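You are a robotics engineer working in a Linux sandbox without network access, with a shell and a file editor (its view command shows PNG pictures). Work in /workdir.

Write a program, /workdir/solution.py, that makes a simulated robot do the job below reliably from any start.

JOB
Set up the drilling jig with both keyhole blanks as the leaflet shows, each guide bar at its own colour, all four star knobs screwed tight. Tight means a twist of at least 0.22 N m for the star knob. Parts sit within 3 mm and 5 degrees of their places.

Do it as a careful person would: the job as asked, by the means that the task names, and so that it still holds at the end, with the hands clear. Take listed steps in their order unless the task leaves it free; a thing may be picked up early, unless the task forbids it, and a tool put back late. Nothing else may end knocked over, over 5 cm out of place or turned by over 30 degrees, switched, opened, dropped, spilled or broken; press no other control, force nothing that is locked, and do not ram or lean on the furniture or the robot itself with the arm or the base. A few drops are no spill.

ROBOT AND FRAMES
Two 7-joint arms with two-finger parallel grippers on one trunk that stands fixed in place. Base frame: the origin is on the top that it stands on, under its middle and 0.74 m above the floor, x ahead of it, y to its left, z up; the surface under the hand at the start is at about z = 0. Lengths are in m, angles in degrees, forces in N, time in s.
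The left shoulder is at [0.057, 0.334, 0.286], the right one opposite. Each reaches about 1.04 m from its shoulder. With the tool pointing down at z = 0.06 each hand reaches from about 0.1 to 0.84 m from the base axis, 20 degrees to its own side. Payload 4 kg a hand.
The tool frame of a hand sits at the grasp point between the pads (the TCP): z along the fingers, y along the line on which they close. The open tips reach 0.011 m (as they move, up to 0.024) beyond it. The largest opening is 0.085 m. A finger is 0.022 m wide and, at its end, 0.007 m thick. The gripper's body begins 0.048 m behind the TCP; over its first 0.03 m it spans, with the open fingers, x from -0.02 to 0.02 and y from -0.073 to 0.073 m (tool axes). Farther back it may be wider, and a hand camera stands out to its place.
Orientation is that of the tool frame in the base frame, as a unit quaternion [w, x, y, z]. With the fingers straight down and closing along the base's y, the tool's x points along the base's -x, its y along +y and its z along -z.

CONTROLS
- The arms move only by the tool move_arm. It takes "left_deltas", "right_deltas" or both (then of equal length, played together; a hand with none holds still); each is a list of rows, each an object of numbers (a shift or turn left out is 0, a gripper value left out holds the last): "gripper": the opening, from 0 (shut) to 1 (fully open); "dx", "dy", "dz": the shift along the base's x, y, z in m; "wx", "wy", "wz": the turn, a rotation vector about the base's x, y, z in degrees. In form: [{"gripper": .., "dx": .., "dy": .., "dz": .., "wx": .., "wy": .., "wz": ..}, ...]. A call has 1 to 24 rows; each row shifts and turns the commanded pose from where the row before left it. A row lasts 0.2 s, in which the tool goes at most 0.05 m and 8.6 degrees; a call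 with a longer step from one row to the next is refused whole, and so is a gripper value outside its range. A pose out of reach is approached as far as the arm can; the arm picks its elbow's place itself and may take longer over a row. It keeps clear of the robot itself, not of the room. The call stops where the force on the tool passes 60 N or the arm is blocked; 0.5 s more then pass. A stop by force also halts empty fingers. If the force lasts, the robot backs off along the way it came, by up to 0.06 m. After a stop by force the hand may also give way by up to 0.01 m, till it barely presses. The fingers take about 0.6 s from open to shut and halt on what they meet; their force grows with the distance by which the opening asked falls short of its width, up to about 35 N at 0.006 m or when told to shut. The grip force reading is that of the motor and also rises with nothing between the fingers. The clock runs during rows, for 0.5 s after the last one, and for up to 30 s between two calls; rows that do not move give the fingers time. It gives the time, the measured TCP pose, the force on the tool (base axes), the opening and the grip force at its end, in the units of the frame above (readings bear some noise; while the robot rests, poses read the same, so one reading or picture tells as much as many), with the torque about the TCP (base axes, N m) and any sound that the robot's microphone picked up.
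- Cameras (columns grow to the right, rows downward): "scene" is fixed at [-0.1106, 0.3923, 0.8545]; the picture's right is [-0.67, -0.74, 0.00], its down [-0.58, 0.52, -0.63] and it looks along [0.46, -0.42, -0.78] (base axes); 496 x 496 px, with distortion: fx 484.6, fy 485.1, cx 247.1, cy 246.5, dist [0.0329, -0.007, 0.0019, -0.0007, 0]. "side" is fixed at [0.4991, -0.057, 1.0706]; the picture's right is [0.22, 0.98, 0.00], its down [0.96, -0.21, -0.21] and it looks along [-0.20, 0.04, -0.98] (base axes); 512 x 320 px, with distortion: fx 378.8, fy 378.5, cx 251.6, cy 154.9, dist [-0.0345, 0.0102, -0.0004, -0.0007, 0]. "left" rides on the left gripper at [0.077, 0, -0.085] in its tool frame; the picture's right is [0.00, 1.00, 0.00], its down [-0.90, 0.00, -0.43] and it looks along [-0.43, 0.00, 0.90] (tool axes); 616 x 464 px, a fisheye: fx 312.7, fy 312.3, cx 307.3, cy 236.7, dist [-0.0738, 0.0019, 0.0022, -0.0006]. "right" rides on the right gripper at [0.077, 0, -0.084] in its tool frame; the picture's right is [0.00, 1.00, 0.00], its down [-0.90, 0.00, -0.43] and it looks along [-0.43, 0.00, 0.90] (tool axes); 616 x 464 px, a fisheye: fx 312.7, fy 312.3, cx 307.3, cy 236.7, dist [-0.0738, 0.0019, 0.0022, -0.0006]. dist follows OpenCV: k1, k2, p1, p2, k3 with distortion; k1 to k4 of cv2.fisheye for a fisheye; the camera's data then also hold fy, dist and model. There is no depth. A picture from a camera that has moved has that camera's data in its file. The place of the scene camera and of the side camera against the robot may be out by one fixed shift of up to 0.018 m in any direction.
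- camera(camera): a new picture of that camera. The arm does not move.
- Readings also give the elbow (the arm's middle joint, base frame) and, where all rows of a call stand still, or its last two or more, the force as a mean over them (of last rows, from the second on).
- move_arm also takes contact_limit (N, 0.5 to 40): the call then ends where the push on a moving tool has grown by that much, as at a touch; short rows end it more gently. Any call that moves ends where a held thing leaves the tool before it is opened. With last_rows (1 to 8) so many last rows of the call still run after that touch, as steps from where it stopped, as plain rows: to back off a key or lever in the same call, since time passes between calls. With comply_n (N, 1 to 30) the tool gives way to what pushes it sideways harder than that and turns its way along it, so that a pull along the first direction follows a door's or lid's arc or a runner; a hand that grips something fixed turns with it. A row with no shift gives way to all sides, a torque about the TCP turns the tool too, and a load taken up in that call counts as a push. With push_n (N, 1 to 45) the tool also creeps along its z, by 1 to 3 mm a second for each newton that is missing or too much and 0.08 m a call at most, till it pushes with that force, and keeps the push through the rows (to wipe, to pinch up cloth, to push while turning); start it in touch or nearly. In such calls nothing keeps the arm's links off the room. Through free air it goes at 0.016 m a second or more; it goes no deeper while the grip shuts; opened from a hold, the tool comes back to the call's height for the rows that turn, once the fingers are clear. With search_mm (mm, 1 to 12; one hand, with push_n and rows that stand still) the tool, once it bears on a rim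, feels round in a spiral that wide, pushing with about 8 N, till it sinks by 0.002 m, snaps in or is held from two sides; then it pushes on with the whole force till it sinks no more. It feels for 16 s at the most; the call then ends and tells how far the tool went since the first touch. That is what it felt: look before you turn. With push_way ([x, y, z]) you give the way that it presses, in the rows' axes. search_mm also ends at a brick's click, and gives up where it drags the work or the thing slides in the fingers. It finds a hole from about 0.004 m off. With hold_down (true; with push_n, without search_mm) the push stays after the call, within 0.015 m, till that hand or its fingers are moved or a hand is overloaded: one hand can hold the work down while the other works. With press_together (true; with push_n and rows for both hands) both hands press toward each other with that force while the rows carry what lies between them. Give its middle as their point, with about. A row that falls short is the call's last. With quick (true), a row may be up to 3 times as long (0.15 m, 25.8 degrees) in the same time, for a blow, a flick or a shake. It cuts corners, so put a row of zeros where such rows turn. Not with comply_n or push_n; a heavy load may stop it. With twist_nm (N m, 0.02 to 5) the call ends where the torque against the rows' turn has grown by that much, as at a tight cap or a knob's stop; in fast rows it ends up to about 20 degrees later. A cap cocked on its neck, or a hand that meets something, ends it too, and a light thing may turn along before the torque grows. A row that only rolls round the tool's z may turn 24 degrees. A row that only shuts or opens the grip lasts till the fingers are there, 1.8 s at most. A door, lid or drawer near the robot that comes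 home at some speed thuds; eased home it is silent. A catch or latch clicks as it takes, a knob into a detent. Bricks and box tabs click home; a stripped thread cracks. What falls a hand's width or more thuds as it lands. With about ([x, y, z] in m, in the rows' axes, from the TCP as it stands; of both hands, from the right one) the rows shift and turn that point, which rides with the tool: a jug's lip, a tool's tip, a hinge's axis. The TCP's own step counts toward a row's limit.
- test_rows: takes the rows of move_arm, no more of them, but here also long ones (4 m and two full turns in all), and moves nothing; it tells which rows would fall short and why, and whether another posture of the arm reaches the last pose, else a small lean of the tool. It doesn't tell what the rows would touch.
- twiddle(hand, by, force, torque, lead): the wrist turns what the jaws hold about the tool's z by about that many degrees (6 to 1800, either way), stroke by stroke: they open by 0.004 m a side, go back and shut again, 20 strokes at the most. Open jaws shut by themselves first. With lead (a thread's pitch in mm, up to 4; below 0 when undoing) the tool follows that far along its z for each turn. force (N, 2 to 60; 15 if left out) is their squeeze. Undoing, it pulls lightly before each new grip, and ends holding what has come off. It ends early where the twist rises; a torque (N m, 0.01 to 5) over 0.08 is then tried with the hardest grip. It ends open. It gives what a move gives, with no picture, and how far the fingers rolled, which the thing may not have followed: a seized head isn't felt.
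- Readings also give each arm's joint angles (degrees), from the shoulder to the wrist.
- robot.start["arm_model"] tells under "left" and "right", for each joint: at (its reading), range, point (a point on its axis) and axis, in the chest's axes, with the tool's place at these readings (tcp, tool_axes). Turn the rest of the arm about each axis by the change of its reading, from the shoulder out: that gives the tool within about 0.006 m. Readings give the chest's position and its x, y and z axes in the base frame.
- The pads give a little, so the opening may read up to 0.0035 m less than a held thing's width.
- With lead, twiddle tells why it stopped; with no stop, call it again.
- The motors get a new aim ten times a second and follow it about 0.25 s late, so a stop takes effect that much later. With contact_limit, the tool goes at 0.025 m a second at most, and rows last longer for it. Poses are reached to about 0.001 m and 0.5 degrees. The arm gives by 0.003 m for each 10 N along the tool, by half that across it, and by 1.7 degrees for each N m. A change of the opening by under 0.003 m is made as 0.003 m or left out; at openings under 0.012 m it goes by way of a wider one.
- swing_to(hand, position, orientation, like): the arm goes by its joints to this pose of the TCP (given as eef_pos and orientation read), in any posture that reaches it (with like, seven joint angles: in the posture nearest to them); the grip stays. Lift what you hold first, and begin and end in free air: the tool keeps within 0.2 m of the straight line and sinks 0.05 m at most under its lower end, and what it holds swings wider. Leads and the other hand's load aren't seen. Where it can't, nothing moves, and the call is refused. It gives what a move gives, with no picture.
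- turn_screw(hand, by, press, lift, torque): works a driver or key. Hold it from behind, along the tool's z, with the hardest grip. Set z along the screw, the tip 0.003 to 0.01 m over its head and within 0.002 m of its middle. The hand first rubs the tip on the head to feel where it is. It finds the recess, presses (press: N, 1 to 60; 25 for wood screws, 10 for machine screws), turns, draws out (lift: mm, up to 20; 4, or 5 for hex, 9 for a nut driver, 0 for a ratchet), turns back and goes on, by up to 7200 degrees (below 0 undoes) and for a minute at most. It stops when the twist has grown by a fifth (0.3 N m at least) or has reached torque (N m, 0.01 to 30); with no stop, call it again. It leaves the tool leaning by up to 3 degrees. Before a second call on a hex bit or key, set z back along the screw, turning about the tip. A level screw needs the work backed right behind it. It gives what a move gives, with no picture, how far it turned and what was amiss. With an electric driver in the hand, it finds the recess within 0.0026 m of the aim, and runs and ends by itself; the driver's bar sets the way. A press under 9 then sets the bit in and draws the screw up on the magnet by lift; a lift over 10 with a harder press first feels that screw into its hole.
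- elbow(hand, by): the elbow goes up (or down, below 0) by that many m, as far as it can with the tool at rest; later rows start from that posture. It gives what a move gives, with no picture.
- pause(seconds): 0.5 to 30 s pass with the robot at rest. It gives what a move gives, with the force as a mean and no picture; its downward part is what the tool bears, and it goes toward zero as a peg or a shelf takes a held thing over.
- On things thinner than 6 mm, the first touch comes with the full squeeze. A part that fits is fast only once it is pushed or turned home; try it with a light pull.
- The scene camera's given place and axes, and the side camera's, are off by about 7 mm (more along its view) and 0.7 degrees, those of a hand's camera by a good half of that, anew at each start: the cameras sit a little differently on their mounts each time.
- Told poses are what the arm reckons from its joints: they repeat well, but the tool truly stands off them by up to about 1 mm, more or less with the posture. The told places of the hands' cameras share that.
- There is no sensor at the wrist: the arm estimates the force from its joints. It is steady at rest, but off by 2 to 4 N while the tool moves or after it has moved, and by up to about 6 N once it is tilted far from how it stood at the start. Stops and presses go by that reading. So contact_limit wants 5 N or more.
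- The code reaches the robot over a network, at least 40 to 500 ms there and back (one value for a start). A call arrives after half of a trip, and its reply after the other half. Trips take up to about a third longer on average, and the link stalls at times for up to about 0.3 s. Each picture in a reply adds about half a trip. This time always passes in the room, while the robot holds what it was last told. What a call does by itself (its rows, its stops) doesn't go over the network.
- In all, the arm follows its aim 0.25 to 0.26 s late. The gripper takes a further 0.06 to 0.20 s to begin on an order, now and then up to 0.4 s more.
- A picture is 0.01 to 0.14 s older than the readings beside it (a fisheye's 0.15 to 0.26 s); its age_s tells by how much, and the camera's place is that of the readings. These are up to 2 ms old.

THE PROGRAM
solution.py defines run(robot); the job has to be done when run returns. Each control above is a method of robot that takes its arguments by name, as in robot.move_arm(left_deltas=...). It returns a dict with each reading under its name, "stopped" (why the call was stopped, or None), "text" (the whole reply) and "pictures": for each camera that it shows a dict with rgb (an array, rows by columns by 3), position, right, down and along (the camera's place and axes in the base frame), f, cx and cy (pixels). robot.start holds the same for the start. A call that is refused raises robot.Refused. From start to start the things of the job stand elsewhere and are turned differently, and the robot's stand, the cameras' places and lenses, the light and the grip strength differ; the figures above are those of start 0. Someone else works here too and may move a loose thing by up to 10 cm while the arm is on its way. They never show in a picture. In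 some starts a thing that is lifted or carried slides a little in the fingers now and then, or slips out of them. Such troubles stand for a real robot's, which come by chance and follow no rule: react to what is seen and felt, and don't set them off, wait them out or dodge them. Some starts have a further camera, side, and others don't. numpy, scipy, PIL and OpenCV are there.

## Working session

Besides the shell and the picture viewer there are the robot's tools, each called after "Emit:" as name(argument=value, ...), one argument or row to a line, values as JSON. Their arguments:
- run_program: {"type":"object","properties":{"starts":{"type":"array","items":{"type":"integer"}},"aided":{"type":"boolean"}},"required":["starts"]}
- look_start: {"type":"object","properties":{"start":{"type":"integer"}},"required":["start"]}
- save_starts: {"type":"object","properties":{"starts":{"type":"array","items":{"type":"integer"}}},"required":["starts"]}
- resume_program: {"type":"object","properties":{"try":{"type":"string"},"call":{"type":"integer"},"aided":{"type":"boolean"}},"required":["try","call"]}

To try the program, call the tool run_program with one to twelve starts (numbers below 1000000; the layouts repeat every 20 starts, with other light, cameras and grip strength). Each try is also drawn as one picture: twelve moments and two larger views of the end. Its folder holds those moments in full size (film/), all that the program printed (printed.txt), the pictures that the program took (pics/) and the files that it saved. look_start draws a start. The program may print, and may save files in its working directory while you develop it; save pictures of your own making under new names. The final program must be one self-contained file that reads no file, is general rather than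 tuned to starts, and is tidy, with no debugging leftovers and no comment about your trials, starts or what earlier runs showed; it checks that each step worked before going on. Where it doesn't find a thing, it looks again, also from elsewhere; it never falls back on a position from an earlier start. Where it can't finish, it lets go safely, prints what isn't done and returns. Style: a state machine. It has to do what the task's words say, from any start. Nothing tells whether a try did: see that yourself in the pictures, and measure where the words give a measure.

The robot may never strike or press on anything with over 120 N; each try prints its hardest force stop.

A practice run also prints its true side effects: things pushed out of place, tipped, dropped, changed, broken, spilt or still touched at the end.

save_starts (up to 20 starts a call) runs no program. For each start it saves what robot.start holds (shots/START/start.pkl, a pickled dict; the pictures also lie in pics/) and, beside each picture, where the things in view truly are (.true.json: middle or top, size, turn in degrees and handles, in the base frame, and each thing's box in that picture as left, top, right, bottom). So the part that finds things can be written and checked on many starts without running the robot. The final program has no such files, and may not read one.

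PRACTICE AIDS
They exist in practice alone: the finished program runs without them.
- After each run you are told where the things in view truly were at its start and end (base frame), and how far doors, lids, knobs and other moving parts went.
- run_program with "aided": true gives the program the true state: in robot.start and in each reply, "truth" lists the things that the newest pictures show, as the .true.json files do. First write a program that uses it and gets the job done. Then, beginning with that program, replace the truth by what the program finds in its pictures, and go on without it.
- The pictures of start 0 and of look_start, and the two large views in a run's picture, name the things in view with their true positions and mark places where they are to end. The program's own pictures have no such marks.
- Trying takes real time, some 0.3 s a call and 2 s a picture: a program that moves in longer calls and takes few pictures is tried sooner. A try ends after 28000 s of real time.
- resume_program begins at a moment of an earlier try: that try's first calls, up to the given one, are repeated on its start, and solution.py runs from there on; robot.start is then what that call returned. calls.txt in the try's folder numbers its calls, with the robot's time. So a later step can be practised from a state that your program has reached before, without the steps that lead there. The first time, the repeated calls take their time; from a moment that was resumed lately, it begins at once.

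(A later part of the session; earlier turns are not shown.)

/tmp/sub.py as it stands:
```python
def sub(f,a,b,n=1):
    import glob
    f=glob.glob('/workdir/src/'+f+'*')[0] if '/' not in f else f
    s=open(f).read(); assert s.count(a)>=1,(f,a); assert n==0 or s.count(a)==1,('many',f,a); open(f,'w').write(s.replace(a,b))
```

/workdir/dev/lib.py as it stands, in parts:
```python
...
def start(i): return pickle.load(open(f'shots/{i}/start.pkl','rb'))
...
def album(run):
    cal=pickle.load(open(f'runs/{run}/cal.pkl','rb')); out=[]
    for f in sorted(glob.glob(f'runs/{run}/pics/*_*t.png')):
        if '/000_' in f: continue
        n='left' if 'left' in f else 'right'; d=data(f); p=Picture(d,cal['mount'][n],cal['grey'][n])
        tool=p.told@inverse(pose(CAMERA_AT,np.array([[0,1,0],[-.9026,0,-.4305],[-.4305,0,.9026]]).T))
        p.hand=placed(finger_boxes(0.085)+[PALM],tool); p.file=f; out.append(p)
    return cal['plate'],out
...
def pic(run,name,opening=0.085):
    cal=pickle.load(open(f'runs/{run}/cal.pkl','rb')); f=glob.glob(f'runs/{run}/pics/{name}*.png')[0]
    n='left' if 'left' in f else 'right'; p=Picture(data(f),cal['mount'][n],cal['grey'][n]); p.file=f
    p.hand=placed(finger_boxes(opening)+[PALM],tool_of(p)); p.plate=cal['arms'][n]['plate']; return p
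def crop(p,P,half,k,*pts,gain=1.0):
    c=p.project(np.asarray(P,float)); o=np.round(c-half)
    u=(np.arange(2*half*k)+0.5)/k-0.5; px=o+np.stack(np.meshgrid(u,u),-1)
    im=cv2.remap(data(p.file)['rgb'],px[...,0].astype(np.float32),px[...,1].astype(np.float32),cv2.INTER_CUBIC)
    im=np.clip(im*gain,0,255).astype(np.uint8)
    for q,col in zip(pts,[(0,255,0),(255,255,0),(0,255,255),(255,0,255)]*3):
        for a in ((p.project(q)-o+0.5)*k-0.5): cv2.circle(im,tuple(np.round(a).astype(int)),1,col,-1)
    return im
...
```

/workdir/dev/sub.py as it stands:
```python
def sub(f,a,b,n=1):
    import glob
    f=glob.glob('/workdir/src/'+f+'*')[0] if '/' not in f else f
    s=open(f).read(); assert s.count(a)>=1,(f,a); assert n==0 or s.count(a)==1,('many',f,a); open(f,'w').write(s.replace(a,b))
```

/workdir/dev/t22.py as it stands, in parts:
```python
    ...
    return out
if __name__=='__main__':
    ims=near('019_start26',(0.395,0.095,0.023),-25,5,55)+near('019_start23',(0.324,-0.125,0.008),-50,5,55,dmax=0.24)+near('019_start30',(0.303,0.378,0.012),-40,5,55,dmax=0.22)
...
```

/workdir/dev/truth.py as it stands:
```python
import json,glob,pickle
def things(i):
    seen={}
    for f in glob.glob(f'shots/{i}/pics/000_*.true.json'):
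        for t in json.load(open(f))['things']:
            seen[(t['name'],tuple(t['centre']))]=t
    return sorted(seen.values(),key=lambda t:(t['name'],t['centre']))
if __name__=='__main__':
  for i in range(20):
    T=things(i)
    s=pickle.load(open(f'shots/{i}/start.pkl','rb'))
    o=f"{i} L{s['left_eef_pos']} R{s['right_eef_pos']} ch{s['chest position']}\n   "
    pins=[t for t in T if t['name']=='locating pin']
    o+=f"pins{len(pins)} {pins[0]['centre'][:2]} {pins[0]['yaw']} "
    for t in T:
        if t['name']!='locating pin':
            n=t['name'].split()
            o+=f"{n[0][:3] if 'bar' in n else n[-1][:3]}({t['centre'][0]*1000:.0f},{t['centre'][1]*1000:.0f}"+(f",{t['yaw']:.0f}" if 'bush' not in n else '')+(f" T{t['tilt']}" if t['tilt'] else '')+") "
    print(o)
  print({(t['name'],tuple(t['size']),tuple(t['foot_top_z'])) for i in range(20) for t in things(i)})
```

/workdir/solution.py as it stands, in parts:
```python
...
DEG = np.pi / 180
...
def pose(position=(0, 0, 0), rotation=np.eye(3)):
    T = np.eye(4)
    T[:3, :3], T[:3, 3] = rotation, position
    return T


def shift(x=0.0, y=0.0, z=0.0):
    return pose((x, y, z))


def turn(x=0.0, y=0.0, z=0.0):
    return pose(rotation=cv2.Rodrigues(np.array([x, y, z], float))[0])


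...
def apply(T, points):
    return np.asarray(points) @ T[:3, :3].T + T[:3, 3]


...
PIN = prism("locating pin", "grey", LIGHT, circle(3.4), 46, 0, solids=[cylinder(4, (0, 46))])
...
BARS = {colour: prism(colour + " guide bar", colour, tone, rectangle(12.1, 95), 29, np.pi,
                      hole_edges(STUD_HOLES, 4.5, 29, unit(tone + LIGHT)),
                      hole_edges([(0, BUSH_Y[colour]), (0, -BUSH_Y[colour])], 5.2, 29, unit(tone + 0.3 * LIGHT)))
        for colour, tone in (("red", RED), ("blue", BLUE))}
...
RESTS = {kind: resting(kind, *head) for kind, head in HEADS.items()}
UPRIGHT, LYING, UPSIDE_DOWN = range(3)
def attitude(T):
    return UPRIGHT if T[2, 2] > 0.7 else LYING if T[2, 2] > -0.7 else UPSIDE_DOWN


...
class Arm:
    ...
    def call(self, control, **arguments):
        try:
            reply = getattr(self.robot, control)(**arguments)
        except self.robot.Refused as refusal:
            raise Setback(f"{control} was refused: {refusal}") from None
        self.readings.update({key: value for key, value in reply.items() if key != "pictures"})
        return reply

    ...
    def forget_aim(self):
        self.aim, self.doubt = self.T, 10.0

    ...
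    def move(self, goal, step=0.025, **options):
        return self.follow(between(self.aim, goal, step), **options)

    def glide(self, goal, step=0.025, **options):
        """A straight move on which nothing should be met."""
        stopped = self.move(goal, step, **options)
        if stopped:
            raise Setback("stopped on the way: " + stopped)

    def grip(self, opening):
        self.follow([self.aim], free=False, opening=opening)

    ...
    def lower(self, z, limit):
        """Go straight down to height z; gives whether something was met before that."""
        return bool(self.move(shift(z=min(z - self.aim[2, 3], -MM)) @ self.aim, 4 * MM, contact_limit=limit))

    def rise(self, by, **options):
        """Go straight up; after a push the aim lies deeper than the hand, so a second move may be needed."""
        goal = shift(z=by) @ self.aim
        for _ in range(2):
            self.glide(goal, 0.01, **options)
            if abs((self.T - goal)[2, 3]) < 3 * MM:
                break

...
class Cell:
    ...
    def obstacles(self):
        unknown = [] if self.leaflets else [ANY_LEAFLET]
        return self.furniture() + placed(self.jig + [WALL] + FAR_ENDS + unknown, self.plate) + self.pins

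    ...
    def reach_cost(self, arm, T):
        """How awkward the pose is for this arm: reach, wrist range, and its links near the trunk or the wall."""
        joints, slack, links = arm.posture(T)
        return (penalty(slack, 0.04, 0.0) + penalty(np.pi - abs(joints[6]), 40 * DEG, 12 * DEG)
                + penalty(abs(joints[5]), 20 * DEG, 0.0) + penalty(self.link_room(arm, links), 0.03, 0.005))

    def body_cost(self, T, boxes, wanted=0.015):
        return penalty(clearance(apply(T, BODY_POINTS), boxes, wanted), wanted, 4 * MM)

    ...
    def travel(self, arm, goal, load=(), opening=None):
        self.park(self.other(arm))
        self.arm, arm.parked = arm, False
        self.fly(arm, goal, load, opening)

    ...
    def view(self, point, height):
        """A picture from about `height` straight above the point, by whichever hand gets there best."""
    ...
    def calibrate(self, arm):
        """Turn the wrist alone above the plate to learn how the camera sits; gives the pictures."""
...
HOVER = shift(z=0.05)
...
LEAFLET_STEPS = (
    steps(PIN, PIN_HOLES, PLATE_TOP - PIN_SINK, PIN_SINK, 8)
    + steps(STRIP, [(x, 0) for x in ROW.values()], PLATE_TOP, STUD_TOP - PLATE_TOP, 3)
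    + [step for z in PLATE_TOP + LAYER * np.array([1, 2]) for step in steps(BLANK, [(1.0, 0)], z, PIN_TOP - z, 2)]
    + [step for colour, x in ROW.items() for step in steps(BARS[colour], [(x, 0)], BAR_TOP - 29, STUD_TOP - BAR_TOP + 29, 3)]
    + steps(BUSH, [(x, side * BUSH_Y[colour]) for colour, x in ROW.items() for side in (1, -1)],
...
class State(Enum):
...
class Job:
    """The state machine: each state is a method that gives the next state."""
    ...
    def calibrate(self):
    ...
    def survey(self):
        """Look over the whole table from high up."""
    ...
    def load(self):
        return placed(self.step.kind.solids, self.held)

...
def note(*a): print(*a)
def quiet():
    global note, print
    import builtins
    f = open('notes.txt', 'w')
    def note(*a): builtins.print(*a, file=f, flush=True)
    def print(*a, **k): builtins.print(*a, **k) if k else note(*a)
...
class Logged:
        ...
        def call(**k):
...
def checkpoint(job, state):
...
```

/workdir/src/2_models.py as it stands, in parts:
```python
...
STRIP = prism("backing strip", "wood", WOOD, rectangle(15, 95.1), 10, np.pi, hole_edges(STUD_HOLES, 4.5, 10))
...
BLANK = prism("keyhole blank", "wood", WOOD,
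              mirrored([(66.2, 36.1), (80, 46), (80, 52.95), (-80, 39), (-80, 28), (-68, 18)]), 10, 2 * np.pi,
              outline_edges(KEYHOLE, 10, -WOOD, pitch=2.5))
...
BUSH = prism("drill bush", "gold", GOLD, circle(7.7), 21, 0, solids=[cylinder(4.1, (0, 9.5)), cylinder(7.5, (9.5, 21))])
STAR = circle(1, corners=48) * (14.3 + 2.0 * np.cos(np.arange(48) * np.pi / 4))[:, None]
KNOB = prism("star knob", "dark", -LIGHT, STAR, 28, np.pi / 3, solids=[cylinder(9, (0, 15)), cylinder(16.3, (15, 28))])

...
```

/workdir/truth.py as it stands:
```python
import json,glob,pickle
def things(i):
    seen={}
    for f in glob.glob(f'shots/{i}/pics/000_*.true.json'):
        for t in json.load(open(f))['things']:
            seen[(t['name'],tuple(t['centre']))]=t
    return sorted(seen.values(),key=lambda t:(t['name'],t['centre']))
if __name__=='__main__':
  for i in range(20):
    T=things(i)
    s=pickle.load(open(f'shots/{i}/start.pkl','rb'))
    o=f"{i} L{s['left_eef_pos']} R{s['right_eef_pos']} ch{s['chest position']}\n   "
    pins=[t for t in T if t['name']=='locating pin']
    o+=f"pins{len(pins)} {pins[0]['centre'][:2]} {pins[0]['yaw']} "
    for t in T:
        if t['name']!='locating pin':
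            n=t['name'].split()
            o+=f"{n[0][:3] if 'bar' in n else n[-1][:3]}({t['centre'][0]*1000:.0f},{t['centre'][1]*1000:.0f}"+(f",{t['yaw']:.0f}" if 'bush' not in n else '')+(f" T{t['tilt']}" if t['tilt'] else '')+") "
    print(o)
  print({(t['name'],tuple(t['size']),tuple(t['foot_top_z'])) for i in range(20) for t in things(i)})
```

View /tmp/a.png

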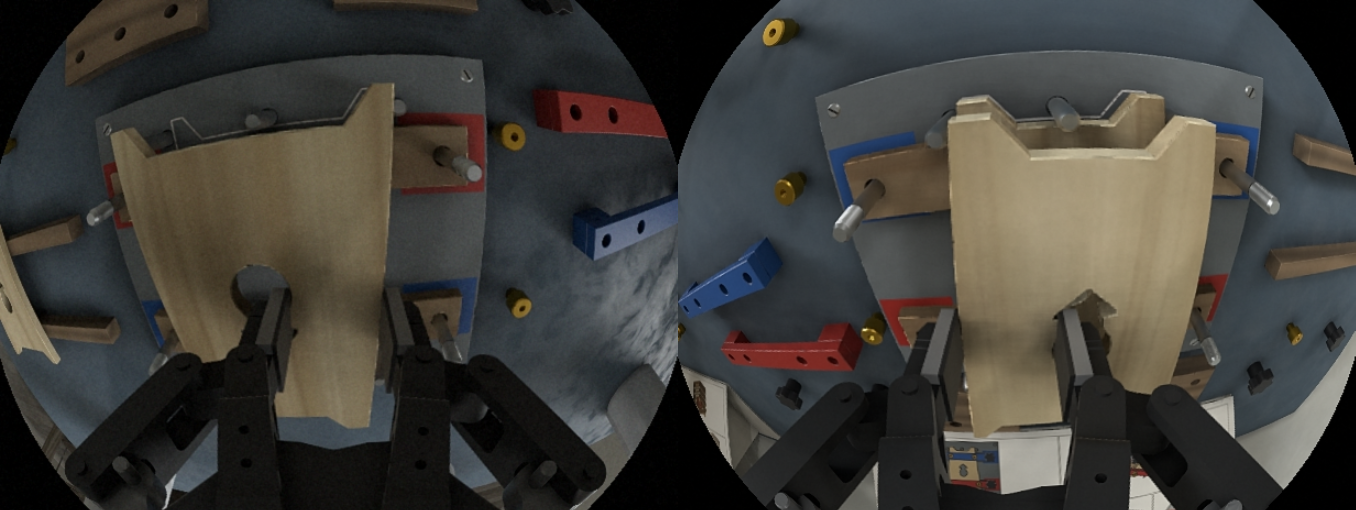

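```bash
cd /workdir && for f in runs/01[3-9]*; do n=$f/notes.txt; [ -f $n ] || n=$f/printed.txt; grep -A1 "held thing left the tool" $n | grep -oE "recover call [0-9]+" | awk '{print $3}' | head -3 | while read c; do echo "## $f $c"; dev/lg ${f#runs/} $((c-3)) $c 150 | sed -E 's/ F \[[^]]*\]//'; done; done 2>/dev/null | head -70; echo; for s in 20 21 22 23 24 25 26 27 28 29 30 31; do echo "$s $(grep -E "^   (down|==)|^==" runs/019_start$s/notes.txt | awk '/^==/{printf " %s:",$2; first=1; next} first{printf "%s",$7; first=0}' | tr -d ']')"; done
```

```text
## runs/016_start1 202
199 t=331.1 left: 8rows dz=-35.0 contact_limit: 7 -> [412.0 124.9 57.0] open 0.0148 
200 t=332.1 left: 1rows g=0.0 -> [412.1 124.8 57.2] open 0.0081 
201 t=333.6 left: 4rows dz=30.0 -> [411.8 124.7 87.3] open 0.0081 
202 t=334.8 left: 3rows dz=54.8 -> [412.1 124.6 142.4] open 0.0 
## runs/016_start7 166
163 t=292.4 right: 7rows dz=-35.0 contact_limit: 7 -> [461.0 -25.0 57.0] open 0.0149 
164 t=293.7 right: 1rows g=0.0 -> [461.3 -24.7 57.3] open 0.0081 
165 t=295.3 right: 4rows dz=30.0 -> [461.2 -24.6 87.5] open 0.0081 
166 t=296.8 right: 3rows dz=54.5 -> [460.8 -25.1 142.3] open 0.0 
## runs/016_start8 133
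130 t=217.8 left: 1rows dy=0.6 dz=-14.5 -> [462.1 475.7 92.4] open 0.0149 
131 t=220.0 left: 8rows dz=-35.1 contact_limit: 7 -> [462.6 475.8 56.7] open 0.0149 
132 t=220.9 left: 1rows g=0.0 -> [462.4 475.8 56.7] open 0.0079 
133 t=222.2 left: 4rows dz=30.0 -> [462.8 475.7 86.9] open 0.0 
## runs/019_start26 194
191 t=337.6 right: 7rows dz=-35.0 contact_limit: 7 -> [378.9 78.7 56.3] open 0.0147 
192 t=338.9 right: 1rows g=0.0 -> [379.0 78.7 56.6] open 0.0081 
193 t=340.1 right: 3rows dz=30.0 -> [379.0 78.7 87.4] open 0.0081 
194 t=341.4 right: 3rows dz=54.4 -> [378.6 78.8 140.9] open 0.0 
## runs/019_start28 734
731 t=2106.4 right: 5rows dz=100.1 -> [263.2 308.5 110.3] open 0.0305 
732 t=2109.3 right: 5rows dz=50.0 contact_limit: 30 -> [263.2 308.9 110.7] open 0.0305 
733 t=2111.3 right: 2rows dx=-32.2 dy=-11.6 -> [261.2 307.8 110.5] open 0.0305 
734 t=2113.1 right: 7rows dx=-27.4 dy=-9.5 dz=168.9 wx=-3.2 wy=2.8 wz=1.1 -> [216.4 291.1 200.4] open 0.0 
## runs/019_start30 340
337 t=623.6 left: 1rows dz=-15.2 -> [401.9 -207.5 79.7] open 0.0316 
338 t=626.0 left: 8rows dz=-35.4 contact_limit: 7 -> [402.1 -207.2 43.9] open 0.0312 
339 t=627.4 left: 1rows g=0.0 -> [402.2 -207.3 44.3] open 0.024 
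340 t=628.9 left: 3rows dz=30.0 -> [402.2 -208.1 73.8] open 0.0 
## runs/019_start30 521
518 t=971.3 right: 1rows dz=-15.4 wz=-2.6 -> [465.5 -91.5 76.6] open 0.0376 
519 t=973.5 right: 7rows dz=-34.9 contact_limit: 7 -> [465.0 -91.8 41.4] open 0.0376 
520 t=974.7 right: 1rows g=0.0 -> [465.1 -91.8 41.3] open 0.0304 
521 t=976.2 right: 3rows dz=30.0 -> [466.0 -91.7 71.3] open 0.0 
## runs/019_start30 558
555 t=1045.1 right: 6rows dz=50.0 contact_limit: 30 -> [363.0 171.8 111.4] open 0.0304 
556 t=1047.0 right: 3rows dz=51.2 -> [363.3 172.0 112.2] open 0.0304 
557 t=1049.2 right: 6rows dz=50.0 contact_limit: 30 -> [363.4 172.2 112.5] open 0.0304 
558 t=1050.7 right: 4rows dz=80.3 -> [364.9 176.5 167.2] open 0.0 
## runs/019_start31 543
540 t=939.3 right: 5rows dz=50.0 contact_limit: 30 -> [361.3 71.7 106.5] open 0.03 
541 t=940.3 right: 2rows dz=25.5 -> [361.1 71.6 109.9] open 0.03 
542 t=947.5 swing_to hand: right position: [0.361 0.072 0.132]  -> [361.1 71.6 112.9] open 0.0304 
543 t=948.6 right: 1rows dz=11.5 -> [361.2 71.4 143.5] open 0.0 

20  0:0.1 1:0.2 2:0.6 3:0.7 4:-0.3 5:-0.5 6:-0.3 7:-0.9 8:-0.9 9:0.1 10:3.8 11:-0.3 12:5.7 13:4.3 14:-0.2 15:6.4 16:7.8 17:6.9 18:7.4 19:9.5
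21  0:0.0 1:0.2 2:-0.3 3:-0.3 4:-0.3 5:12.9 6:-1.3 7:32.0 8:-0.7 9:-1.4 10:-1.2 11:21.9 12:7.8 13:0.3 14:-0.3 15:9.4 16:7.3 17:9.9
22  0:-0.1 1:0.6 2:0.4 3:12.6 4:13.3 5:13.0 6:-0.6 7:-2.0 8:-1.0 9:6.6
23  0:-0.1 1:0.8 2:-0.1 3:-0.2 4:-0.3 5:-0.3 6:-0.6 7:25.9 8:-0.7 9:-0.5 10:1.1 11:1.7 12:9.8 13:2.8 14:10.9 15:
24  0:1.3 1:0.0 2:-0.2 3:-0.1 4:-0.0 5:0.2 6:-0.2 7:33.1 8:-0.8 9:-0.8 10:-0.3 11:-0.3 12:6.2 13:0.9 14:0.2 15:5.7 16:10.5 17:10.6
25  0:0.8 1:1.4 2:0.7 3:0.7 4:0.3 5:0.6 6:-0.6 7:28.8 8:-0.5 9:0.3 10:-0.2 11:0.2 12:0.2 13:0.5 14:8.1 15:9.2 16:8.0 17:7.2 18:10.6
26  0:1.0 1:0.2 2:0.2 3:0.8 4:
27  0:0.8 1:0.2 2:0.5 3:0.1 4:0.3 5:0.3 6:-1.2 7:-1.4 8:-1.5 9:-0.8 10:-0.9 11:-0.5 12:7.9 13:-0.0 14:
28  0:-0.3 1:0.1 2:-0.8 3:12.7 4:-0.1 5:-0.8 6:-0.3 7:-1.4 8:-0.8 9:-1.0 10:-1.2 11:-0.7 12:6.4 13:8.4 14:8.3 15:9.9 16:7.6 17:7.8 18:7.8 19:10.0
29  0:0.1 1:1.2 2:-0.3 3:0.2 4:-0.5 5:-0.2 6:31.9 7:-0.8 8:-0.8 9:-1.3 10:0.1 11:-0.1 12:7.5 13:0.1 14:-0.1 15:5.5 16:7.5 17:7.7 18:8.1 19:7.4
30  0:-0.1 1:0.0 2:0.2 3:13.6 4:0.7 5:-0.2 6:-1.0 7:-1.9 8:-0.4 9:-0.8 10:-1.1 11:-0.0 12:5.1 13:8.3 14:-0.1 15:-0.1 16:7.4 17:7.6 18:7.4 19:
31  0:0.5 1:0.1 2:2.1 3:0.5 4:-0.6 5:0.1 6:27.0 7:22.1 8:-0.3 9:-1.4 10:0.8 11:-0.3 12:0.1 13:5.1 14:-0.3 15:5.2 16:8.5
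```

```bash
cd /workdir && cat exp.py && cat > dev/e4.py <<'E'
def run(robot):
    import builtins
    robot = Logged(robot); quiet()
    job = Job(robot); cell = job.cell
    job.calibrate(); job.survey(); checkpoint(job, State.NEXT_STEP)
    rg = np.random.default_rng(int(abs(robot.start["left_eef_pos"][0]) * 1e4))
    shots, count = [], [0]
    look = cell.look
    def counted():
        count[0] += 1
        return look()
    first = sum(' camera ' in l for l in open('log.txt'))
    cell.look = counted
    S = LEAFLET_STEPS
    order = [(0, 'near'), (0, 'near'), (0, 'mat'), (0, 'plate'), (0, 'near'), (12, 'near'), (12, 'near'), (12, 'near'), (16, 'near'), (16, 'near'), (16, 'near'),
             (12, 'plate'), (16, 'plate'), (10, 'near'), (8, 'near'), (11, 'near'), (6, 'near')]
    for n, where in order:
        job.todo = [S[n]]; kind = S[n].kind; job.setbacks = -100; state = State.FIND
        note("==", kind.name, where)
        try:
            for _ in range(8):
                if state not in (State.FIND, State.PLAN, State.PICK): break
                state = getattr(job, state.name.lower())()
                if state is State.PLAN and attitude(job.sighting.pose) != UPRIGHT:
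                    job.leads[kind].pop(0); state = State.FIND
            if state is not State.LINE_UP:
                note("skipped", state); continue
            arm = cell.arm
            T = shift(*rg.normal(0, 0.004, 2), rg.uniform(0, 0.012) + 0.012 * (kind is PIN)) @ arm.aim
            if where != 'near':
                p = apply(cell.plate, [rg.uniform(-0.025, 0.025), rg.uniform(-0.06, 0.06), 0] if where == 'plate' else [rg.uniform(-0.14, -0.125), rg.uniform(0.0, 0.1), 0])
                T = pose(np.r_[p[:2], T[2, 3] + 0.025], T[:3, :3]); cell.travel(arm, T, job.load())
            if kind in RESTS and kind is not PIN:
                T = T @ turn(y=rg.choice([-1, 1]) * rg.uniform(10, 38) * DEG)
            elif kind is not PIN:
                T = shift(z=0.005) @ T @ turn(x=rg.choice([-1, 1]) * rg.uniform(0, 22 if kind in BARS.values() else 8) * DEG) @ turn(y=rg.normal(0, 3) * DEG)
            else:
                T = T @ turn(y=rg.normal(0, 8) * DEG)
            if cell.reach_cost(arm, T) < 100 and cell.body_cost(T, cell.obstacles()) < 100: arm.glide(T)
            place = (arm.T @ job.held)[:3, 3] * [1, 1, 0]
            arm.grip(job.plan_made.grip.width + 0.012); job.held = None
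            arm.call("pause", seconds=1.5); arm.rise(0.03)
            cell.view(place, 0.26)
            same = [np.array(t["centre"]) for t in cell.readings["truth"] if t["name"] == kind.name and not (kind is PIN and t["tilt"] < 5 and abs(t["centre"][2] - 0.028) < 0.002)]
            shots.append((kind.name, where, place, first + count[0] - 1, cell.readings["truth"]))
            if same: place = min(same, key=lambda c: np.linalg.norm(c[:2] - place[:2])) * [1, 1, 0]
            a = rg.uniform(0, 6.28)
            for off in (0, 0.08):
                cell.view(place + off * np.array([np.cos(a), np.sin(a), 0]), 0.2 if kind in RESTS else 0.23)
                shots.append((kind.name, where, place, first + count[0] - 1, cell.readings["truth"]))
            pickle.dump(shots, open('shots.pkl', 'wb'))
        except Setback as e:
            note("setback", e)
            cell.arm.forget_aim(); cell.arm.grip(min(0.085, cell.arm.opening + 0.012)); cell.arm.move(HOVER @ cell.arm.aim, 0.01, contact_limit=30); job.held = None
    builtins.print(len(shots), 'shots')
E
python3 exp.py dev/e4.py; tail -5 solution.py
```

```text
import sys,glob
src=''.join(open(f).read() for f in sorted(glob.glob('src/*.py')))
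out=src+open('dev/devhead.py').read()+'\ndef checkpoint(*a): pass\n'+open(sys.argv[1]).read()
compile(out,'solution.py','exec'); open('solution.py','w').write(out)
            pickle.dump(shots, open('shots.pkl', 'wb'))
        except Setback as e:
            note("setback", e)
            cell.arm.forget_aim(); cell.arm.grip(min(0.085, cell.arm.opening + 0.012)); cell.arm.move(HOVER @ cell.arm.aim, 0.01, contact_limit=30); job.held = None
    builtins.print(len(shots), 'shots')
```

```bash
cd /workdir && python3 - <<'E'
import sys;sys.path.insert(0,'dev')
from sub import sub
sub('dev/e4.py',"checkpoint(job, State.NEXT_STEP)\n","""pickle.dump(dict(plate=cell.plate, leaflets=[(b.T, b.half) for b in cell.leaflets], arms={a.name: dict(plate=a.plate) for a in cell.arms}, mount={a.name: a.mount for a in cell.arms}, grey={a.name: a.grey for a in cell.arms}), open('cal.pkl', 'wb'))\n""")
E
python3 exp.py dev/e4.py
```

```text
(no output)
```

Emit:
run_program(
  starts=[40,42,45,49,53,56],
  aided=true,
)

```text
start 40: the program ran to its end; ended at 922 s after 580 calls; force stops 0; side effects: jig bush on the floor; picture: runs/020_start40/film.png
truly, at the start (base frame, m): locating pin middle [0.462, 0.111, 0.028], turned -90.0 degrees; locating pin middle [0.462, 0.075, 0.028], turned -90.0 degrees; locating pin middle [0.462, 0.039, 0.028], turned -90.0 degrees; locating pin middle [0.498, 0.111, 0.028], turned -90.0 degrees; locating pin middle [0.498, 0.075, 0.028], turned -90.0 degrees; locating pin middle [0.498, 0.039, 0.028], turned -90.0 degrees; backing strip middle [0.209, -0.243, 0.005], turned 91.0 degrees; keyhole blank middle [0.3, 0.183, 0.023], turned -90.0 degrees; blue guide bar middle [0.342, -0.25, 0.014], turned -90.0 degrees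; drill bush middle [0.413, 0.299, 0.011], turned -158.0 degrees; drill bush middle [0.437, -0.312, 0.011], turned 65.0 degrees; backing strip middle [0.27, -0.265, 0.005], turned -89.0 degrees; keyhole blank middle [0.3, 0.307, 0.023], turned 90.0 degrees; red guide bar middle [0.39, -0.255, 0.014], turned -90.0 degrees; drill bush middle [0.304, -0.213, 0.011], turned -100.0 degrees; drill bush middle [0.561, -0.273, 0.011], turned 125.0 degrees
truly, at the end (base frame, m): locating pin middle [0.382, -0.064, 0.022], turned -93.0 degrees; locating pin middle [0.165, 0.042, 0.004], turned -27.0 degrees; locating pin middle [0.456, 0.04, 0.042], turned -97.0 degrees; locating pin middle [0.498, 0.111, 0.028], turned -90.0 degrees; locating pin middle [0.498, 0.075, 0.028], turned -90.0 degrees; locating pin middle [0.521, 0.009, 0.004], turned 4.0 degrees; backing strip middle [0.204, -0.252, 0.005], turned 91.0 degrees; keyhole blank middle [0.308, 0.191, 0.023], turned -91.0 degrees; blue guide bar middle [0.339, -0.25, 0.014], turned -91.0 degrees; drill bush middle [0.737, 0.491, -0.732], turned 41.0 degrees; drill bush middle [0.459, -0.297, 0.008], turned 125.0 degrees; backing strip middle [0.27, -0.265, 0.005], turned -88.0 degrees; keyhole blank middle [0.3, 0.307, 0.023], turned 90.0 degrees; red guide bar middle [0.366, -0.258, 0.014], turned -91.0 degrees; drill bush middle [0.322, -0.215, 0.011], turned -59.0 degrees; drill bush middle [0.242, -0.012, 0.025], turned 172.0 degrees
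48 shots

start 42: the program ran to its end; ended at 860 s after 601 calls; force stops 0; side effects: none; picture: runs/020_start42/film.png
truly, at the start (base frame, m): locating pin middle [0.462, 0.211, 0.028], turned -90.0 degrees; locating pin middle [0.462, 0.175, 0.028], turned -90.0 degrees; locating pin middle [0.462, 0.139, 0.028], turned -90.0 degrees; locating pin middle [0.498, 0.211, 0.028], turned -90.0 degrees; locating pin middle [0.498, 0.175, 0.028], turned -90.0 degrees; locating pin middle [0.498, 0.139, 0.028], turned -90.0 degrees; backing strip middle [0.242, -0.192, 0.005], turned 78.0 degrees; keyhole blank middle [0.3, 0.283, 0.023], turned -90.0 degrees; blue guide bar middle [0.326, -0.197, 0.014], turned -78.0 degrees; drill bush middle [0.261, -0.055, 0.011], turned -104.0 degrees; drill bush middle [0.371, -0.036, 0.011], turned -130.0 degrees; backing strip middle [0.075, -0.17, 0.005], turned 132.0 degrees; keyhole blank middle [0.3, 0.407, 0.023], turned 90.0 degrees; red guide bar middle [0.399, -0.158, 0.014], turned -84.0 degrees; drill bush middle [0.171, -0.04, 0.011], turned 67.0 degrees; drill bush middle [0.436, 0.333, 0.011], turned -113.0 degrees
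truly, at the end (base frame, m): locating pin middle [0.188, 0.122, 0.023], turned -95.0 degrees; locating pin middle [0.48, 0.185, 0.023], turned -41.0 degrees; locating pin middle [0.478, 0.151, 0.023], turned 105.0 degrees; locating pin middle [0.498, 0.211, 0.028], turned -90.0 degrees; locating pin middle [0.497, 0.183, 0.042], turned -93.0 degrees; locating pin middle [0.3, 0.066, 0.022], turned 116.0 degrees; backing strip middle [0.234, -0.189, 0.005], turned 80.0 degrees; keyhole blank middle [0.302, 0.279, 0.023], turned -89.0 degrees; blue guide bar middle [0.321, -0.199, 0.014], turned -66.0 degrees; drill bush middle [0.258, -0.047, 0.008], turned -180.0 degrees; drill bush middle [0.286, -0.083, 0.008], turned -144.0 degrees; backing strip middle [0.075, -0.17, 0.005], turned 132.0 degrees; keyhole blank middle [0.3, 0.407, 0.023], turned 90.0 degrees; red guide bar middle [0.4, -0.159, 0.014], turned -86.0 degrees; drill bush middle [0.185, -0.015, 0.011], turned -112.0 degrees; drill bush middle [0.351, 0.055, 0.029], turned -174.0 degrees
51 shots

start 45: the program ran to its end; ended at 940 s after 532 calls; force stops 0; side effects: none; picture: runs/020_start45/film.png
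truly, at the start (base frame, m): locating pin middle [0.462, 0.211, 0.028], turned -90.0 degrees; locating pin middle [0.462, 0.175, 0.028], turned -90.0 degrees; locating pin middle [0.462, 0.139, 0.028], turned -90.0 degrees; locating pin middle [0.498, 0.211, 0.028], turned -90.0 degrees; locating pin middle [0.498, 0.175, 0.028], turned -90.0 degrees; locating pin middle [0.498, 0.139, 0.028], turned -90.0 degrees; backing strip middle [0.157, -0.179, 0.005], turned -25.0 degrees; keyhole blank middle [0.3, 0.283, 0.023], turned -90.0 degrees; blue guide bar middle [0.34, -0.17, 0.014], turned -95.0 degrees; drill bush middle [0.44, -0.192, 0.011], turned -49.0 degrees; drill bush middle [0.138, -0.004, 0.011], turned 140.0 degrees; backing strip middle [0.282, -0.15, 0.005], turned -90.0 degrees; keyhole blank middle [0.3, 0.407, 0.023], turned 90.0 degrees; red guide bar middle [0.396, -0.161, 0.014], turned -91.0 degrees; drill bush middle [0.44, 0.349, 0.011], turned 31.0 degrees; drill bush middle [0.424, 0.191, 0.011], turned 49.0 degrees
truly, at the end (base frame, m): locating pin middle [0.462, 0.211, 0.028], turned -90.0 degrees; locating pin middle [0.475, 0.18, 0.023], turned -64.0 degrees; locating pin middle [0.457, 0.135, 0.042], turned -83.0 degrees; locating pin middle [0.498, 0.211, 0.028], turned -90.0 degrees; locating pin middle [0.498, 0.175, 0.028], turned -90.0 degrees; locating pin middle [0.498, 0.139, 0.028], turned -90.0 degrees; backing strip middle [0.157, -0.179, 0.005], turned -25.0 degrees; keyhole blank middle [0.301, 0.29, 0.023], turned -89.0 degrees; blue guide bar middle [0.358, -0.239, 0.014], turned -95.0 degrees; drill bush middle [0.491, -0.192, 0.008], turned 94.0 degrees; drill bush middle [0.136, 0.002, 0.008], turned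 87.0 degrees; backing strip middle [0.286, -0.147, 0.005], turned -88.0 degrees; keyhole blank middle [0.3, 0.407, 0.023], turned 90.0 degrees; red guide bar middle [0.429, -0.154, 0.012], turned -105.0 degrees; drill bush middle [0.282, 0.085, 0.026], turned -12.0 degrees; drill bush middle [0.434, 0.185, 0.011], turned 128.0 degrees
39 shots

start 49: the program ran to its end; ended at 990 s after 557 calls; force stops 0; side effects: none; picture: runs/020_start49/film.png
truly, at the start (base frame, m): locating pin middle [0.462, 0.111, 0.028], turned -90.0 degrees; locating pin middle [0.462, 0.075, 0.028], turned -90.0 degrees; locating pin middle [0.462, 0.039, 0.028], turned -90.0 degrees; locating pin middle [0.498, 0.111, 0.028], turned -90.0 degrees; locating pin middle [0.498, 0.075, 0.028], turned -90.0 degrees; locating pin middle [0.498, 0.039, 0.028], turned -90.0 degrees; backing strip middle [0.112, -0.199, 0.005], turned -167.0 degrees; keyhole blank middle [0.3, 0.183, 0.023], turned -90.0 degrees; blue guide bar middle [0.334, -0.338, 0.014], turned 93.0 degrees; drill bush middle [0.181, 0.014, 0.011], turned -47.0 degrees; drill bush middle [0.427, -0.382, 0.011], turned 135.0 degrees; backing strip middle [0.26, -0.268, 0.005], turned -100.0 degrees; keyhole blank middle [0.3, 0.307, 0.023], turned 90.0 degrees; red guide bar middle [0.385, -0.274, 0.014], turned -90.0 degrees; drill bush middle [0.432, -0.068, 0.011], turned -91.0 degrees; drill bush middle [0.2, -0.03, 0.011], turned 50.0 degrees
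truly, at the end (base frame, m): locating pin middle [0.106, -0.052, 0.004], turned 4.0 degrees; locating pin middle [0.426, 0.06, 0.014], turned -86.0 degrees; locating pin middle [0.443, 0.001, 0.004], turned 180.0 degrees; locating pin middle [0.498, 0.111, 0.028], turned -90.0 degrees; locating pin middle [0.485, 0.1, 0.023], turned -167.0 degrees; locating pin middle [0.272, -0.03, 0.022], turned -62.0 degrees; backing strip middle [0.105, -0.206, 0.005], turned -169.0 degrees; keyhole blank middle [0.308, 0.198, 0.023], turned -90.0 degrees; blue guide bar middle [0.333, -0.339, 0.014], turned 92.0 degrees; drill bush middle [0.174, -0.05, 0.008], turned -120.0 degrees; drill bush middle [0.434, -0.401, 0.008], turned -161.0 degrees; backing strip middle [0.26, -0.268, 0.005], turned -100.0 degrees; keyhole blank middle [0.3, 0.307, 0.023], turned 90.0 degrees; red guide bar middle [0.384, -0.273, 0.014], turned -104.0 degrees; drill bush middle [0.433, -0.053, 0.008], turned 155.0 degrees; drill bush middle [0.205, -0.046, 0.008], turned -14.0 degrees
45 shots

start 53: the program ran to its end; ended at 812 s after 548 calls; force stops 0; side effects: none; picture: runs/020_start53/film.png
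truly, at the start (base frame, m): locating pin middle [0.462, 0.211, 0.028], turned -90.0 degrees; locating pin middle [0.462, 0.175, 0.028], turned -90.0 degrees; locating pin middle [0.462, 0.139, 0.028], turned -90.0 degrees; locating pin middle [0.498, 0.211, 0.028], turned -90.0 degrees; locating pin middle [0.498, 0.175, 0.028], turned -90.0 degrees; locating pin middle [0.498, 0.139, 0.028], turned -90.0 degrees; backing strip middle [0.17, -0.174, 0.005], turned -138.0 degrees; keyhole blank middle [0.3, 0.283, 0.023], turned -90.0 degrees; blue guide bar middle [0.335, -0.142, 0.014], turned -92.0 degrees; drill bush middle [0.171, 0.134, 0.011], turned 43.0 degrees; drill bush middle [0.431, 0.134, 0.011], turned 137.0 degrees; backing strip middle [0.287, -0.135, 0.005], turned -91.0 degrees; keyhole blank middle [0.3, 0.407, 0.023], turned 90.0 degrees; red guide bar middle [0.382, -0.15, 0.014], turned -90.0 degrees; drill bush middle [0.488, 0.329, 0.011], turned 100.0 degrees; drill bush middle [0.456, 0.081, 0.011], turned -137.0 degrees
truly, at the end (base frame, m): locating pin middle [0.185, 0.155, 0.023], turned -91.0 degrees; locating pin middle [0.462, 0.169, 0.042], turned -90.0 degrees; locating pin middle [0.458, 0.11, 0.004], turned -66.0 degrees; locating pin middle [0.498, 0.211, 0.028], turned -90.0 degrees; locating pin middle [0.487, 0.159, 0.023], turned -30.0 degrees; locating pin middle [0.283, 0.056, 0.022], turned -59.0 degrees; backing strip middle [0.17, -0.174, 0.005], turned -138.0 degrees; keyhole blank middle [0.3, 0.289, 0.023], turned -91.0 degrees; blue guide bar middle [0.33, -0.142, 0.014], turned -94.0 degrees; drill bush middle [0.139, 0.126, 0.011], turned 123.0 degrees; drill bush middle [0.424, 0.103, 0.008], turned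 66.0 degrees; backing strip middle [0.287, -0.135, 0.005], turned -91.0 degrees; keyhole blank middle [0.3, 0.407, 0.023], turned 90.0 degrees; red guide bar middle [0.367, -0.154, 0.012], turned -94.0 degrees; drill bush middle [0.345, 0.063, 0.026], turned 21.0 degrees; drill bush middle [0.466, 0.079, 0.011], turned 120.0 degrees
42 shots

start 56: the program ran to its end; ended at 981 s after 518 calls; force stops 0; side effects: none; picture: runs/020_start56/film.png
truly, at the start (base frame, m): locating pin middle [0.412, 0.161, 0.028], turned -90.0 degrees; locating pin middle [0.412, 0.125, 0.028], turned -90.0 degrees; locating pin middle [0.412, 0.089, 0.028], turned -90.0 degrees; locating pin middle [0.448, 0.161, 0.028], turned -90.0 degrees; locating pin middle [0.448, 0.125, 0.028], turned -90.0 degrees; locating pin middle [0.448, 0.089, 0.028], turned -90.0 degrees; backing strip middle [0.112, -0.175, 0.005], turned 140.0 degrees; keyhole blank middle [0.25, 0.233, 0.023], turned -90.0 degrees; blue guide bar middle [0.28, -0.223, 0.014], turned -86.0 degrees; drill bush middle [0.428, -0.082, 0.011], turned -9.0 degrees; drill bush middle [0.378, 0.119, 0.011], turned 126.0 degrees; backing strip middle [0.232, -0.2, 0.005], turned -90.0 degrees; keyhole blank middle [0.25, 0.357, 0.023], turned 90.0 degrees; red guide bar middle [0.343, -0.198, 0.014], turned -83.0 degrees; drill bush middle [0.368, 0.173, 0.011], turned -118.0 degrees; drill bush middle [0.441, 0.04, 0.011], turned -34.0 degrees
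truly, at the end (base frame, m): locating pin middle [0.412, 0.161, 0.028], turned -90.0 degrees; locating pin middle [0.427, 0.136, 0.023], turned -51.0 degrees; locating pin middle [0.381, 0.078, 0.023], turned 90.0 degrees; locating pin middle [0.448, 0.161, 0.028], turned -90.0 degrees; locating pin middle [0.448, 0.125, 0.028], turned -90.0 degrees; locating pin middle [0.448, 0.089, 0.028], turned -90.0 degrees; backing strip middle [0.112, -0.175, 0.005], turned 140.0 degrees; keyhole blank middle [0.253, 0.225, 0.023], turned -89.0 degrees; blue guide bar middle [0.285, -0.223, 0.012], turned -91.0 degrees; drill bush middle [0.428, -0.082, 0.011], turned -9.0 degrees; drill bush middle [0.374, 0.139, 0.008], turned -173.0 degrees; backing strip middle [0.226, -0.203, 0.005], turned -88.0 degrees; keyhole blank middle [0.249, 0.356, 0.023], turned 88.0 degrees; red guide bar middle [0.337, -0.198, 0.014], turned -85.0 degrees; drill bush middle [0.262, 0.053, 0.029], turned -113.0 degrees; drill bush middle [0.441, 0.04, 0.011], turned -34.0 degrees
36 shots
```

```bash
cd /workdir && cat > dev/drops.py <<'E'
import sys;sys.path.insert(0,'dev')
from lib import *
KINDS={k.name:k for k in (PIN,BUSH,KNOB,STRIP,BLANK,*BARS.values())}
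def samples():
    out=[]
    for d in sorted(glob.glob('runs/020_*')):
        run=d[5:]; S=pickle.load(open(d+'/shots.pkl','rb'))
        fs=sorted((f for f in glob.glob(d+'/pics/*_*t.png') if '/000_' not in f),key=lambda f:int(os.path.basename(f).split('_')[0]))
        for k in range(0,len(S),3):
            name,where,place,_,_=S[k+1]; tr={}
            for s in S[k:k+3]:
                for t in s[4]:
                    if t['name']==name: tr[tuple(t['centre'])]=t
            t=min(tr.values(),key=lambda t:np.linalg.norm(np.array(t['centre'][:2])-place[:2])) if tr else None
            out.append(dict(run=run,kind=KINDS[name],where=where,place=place,truth=t,files=[os.path.basename(fs[s[3]])[:-4] for s in S[k:k+3]],all=S[k+1][4]))
    return out
if __name__=='__main__':
    A=samples()
    for kn in ('locating pin','drill bush','star knob','bar','blank','strip'):
        print(kn,' '.join(f"{i}:{s['where'][0]}"+(f"{np.linalg.norm(np.array(s['truth']['centre'][:2])-s['place'][:2])*1e3:.0f}/z{s['truth']['centre'][2]*1e3:.0f}/t{s['truth']['tilt']:.0f}" if s['truth'] else '?') for i,s in enumerate(A) if kn in s['kind'].name))
    for kn,f in (('pin','/tmp/a.png'),('bush','/tmp/b.png'),('knob','/tmp/c.png')):
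        ims=[]
        for i,s in enumerate(A):
            if kn in s['kind'].name:
                p=pic(s['run'],s['files'][1]); P=np.array(s['truth']['centre']) if s['truth'] and np.linalg.norm(np.array(s['truth']['centre'][:2])-s['place'][:2])<0.01 else s['place']
                im=crop(p,P,55,2,gain=1.3); cv2.putText(im,str(i),(3,14),0,0.5,(0,255,0)); ims.append(im)
        cv2.imwrite(f,tile(ims,6)[...,::-1])
E
python3 dev/drops.py
```

```text
locating pin 0:n1/z28/t0 1:n0/z42/t0 2:m0/z4/t90 3:p0/z22/t90 4:n0/z4/t90 16:n0/z23/t90 17:n0/z23/t90 18:m0/z23/t0 19:p0/z22/t90 20:n0/z42/t0 33:n0/z42/t0 34:n0/z23/t90 46:n0/z4/t90 47:n0/z14/t121 48:m0/z4/t90 49:p0/z22/t90 50:n0/z23/t90 61:n0/z4/t90 62:n0/z42/t0 63:m0/z23/t0 64:p0/z22/t90 65:n0/z23/t90 75:n0/z23/t91 76:n0/z23/t90
drill bush 5:n0/z11/t180 6:n0/z-732/t90 7:n0/z8/t90 11:p0/z26/t90 21:n0/z8/t90 22:n0/z8/t90 23:n0/z11/t180 27:p0/z29/t180 35:n0/z11/t180 36:n0/z8/t90 37:n0/z8/t90 41:p0/z26/t90 51:n0/z8/t90 52:n0/z8/t90 53:n0/z8/t90 66:n0/z8/t90 67:n0/z11/t180 68:n0/z11/t180 71:p0/z26/t90 77:n0/z8/t90 81:p0/z29/t0
star knob 8:n? 9:n? 10:n? 12:p? 24:n? 25:n? 26:n? 28:p? 38:n? 39:n? 40:n? 42:p? 54:n? 55:n? 56:n? 69:n? 70:n? 72:p? 78:n? 79:n? 80:n? 82:p?
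bar 13:n0/z14/t0 29:n0/z14/t0 31:n0/z14/t0 43:n0/z12/t90 57:n0/z14/t0 59:n0/z14/t0 73:n0/z12/t90 83:n0/z14/t0 85:n0/z12/t90
blank 14:n0/z23/t0 30:n0/z23/t0 44:n0/z23/t0 58:n0/z23/t0 74:n0/z23/t0 84:n0/z23/t0
strip 15:n0/z5/t0 32:n0/z5/t0 45:n0/z5/t0 60:n0/z5/t0 86:n0/z5/t0
```

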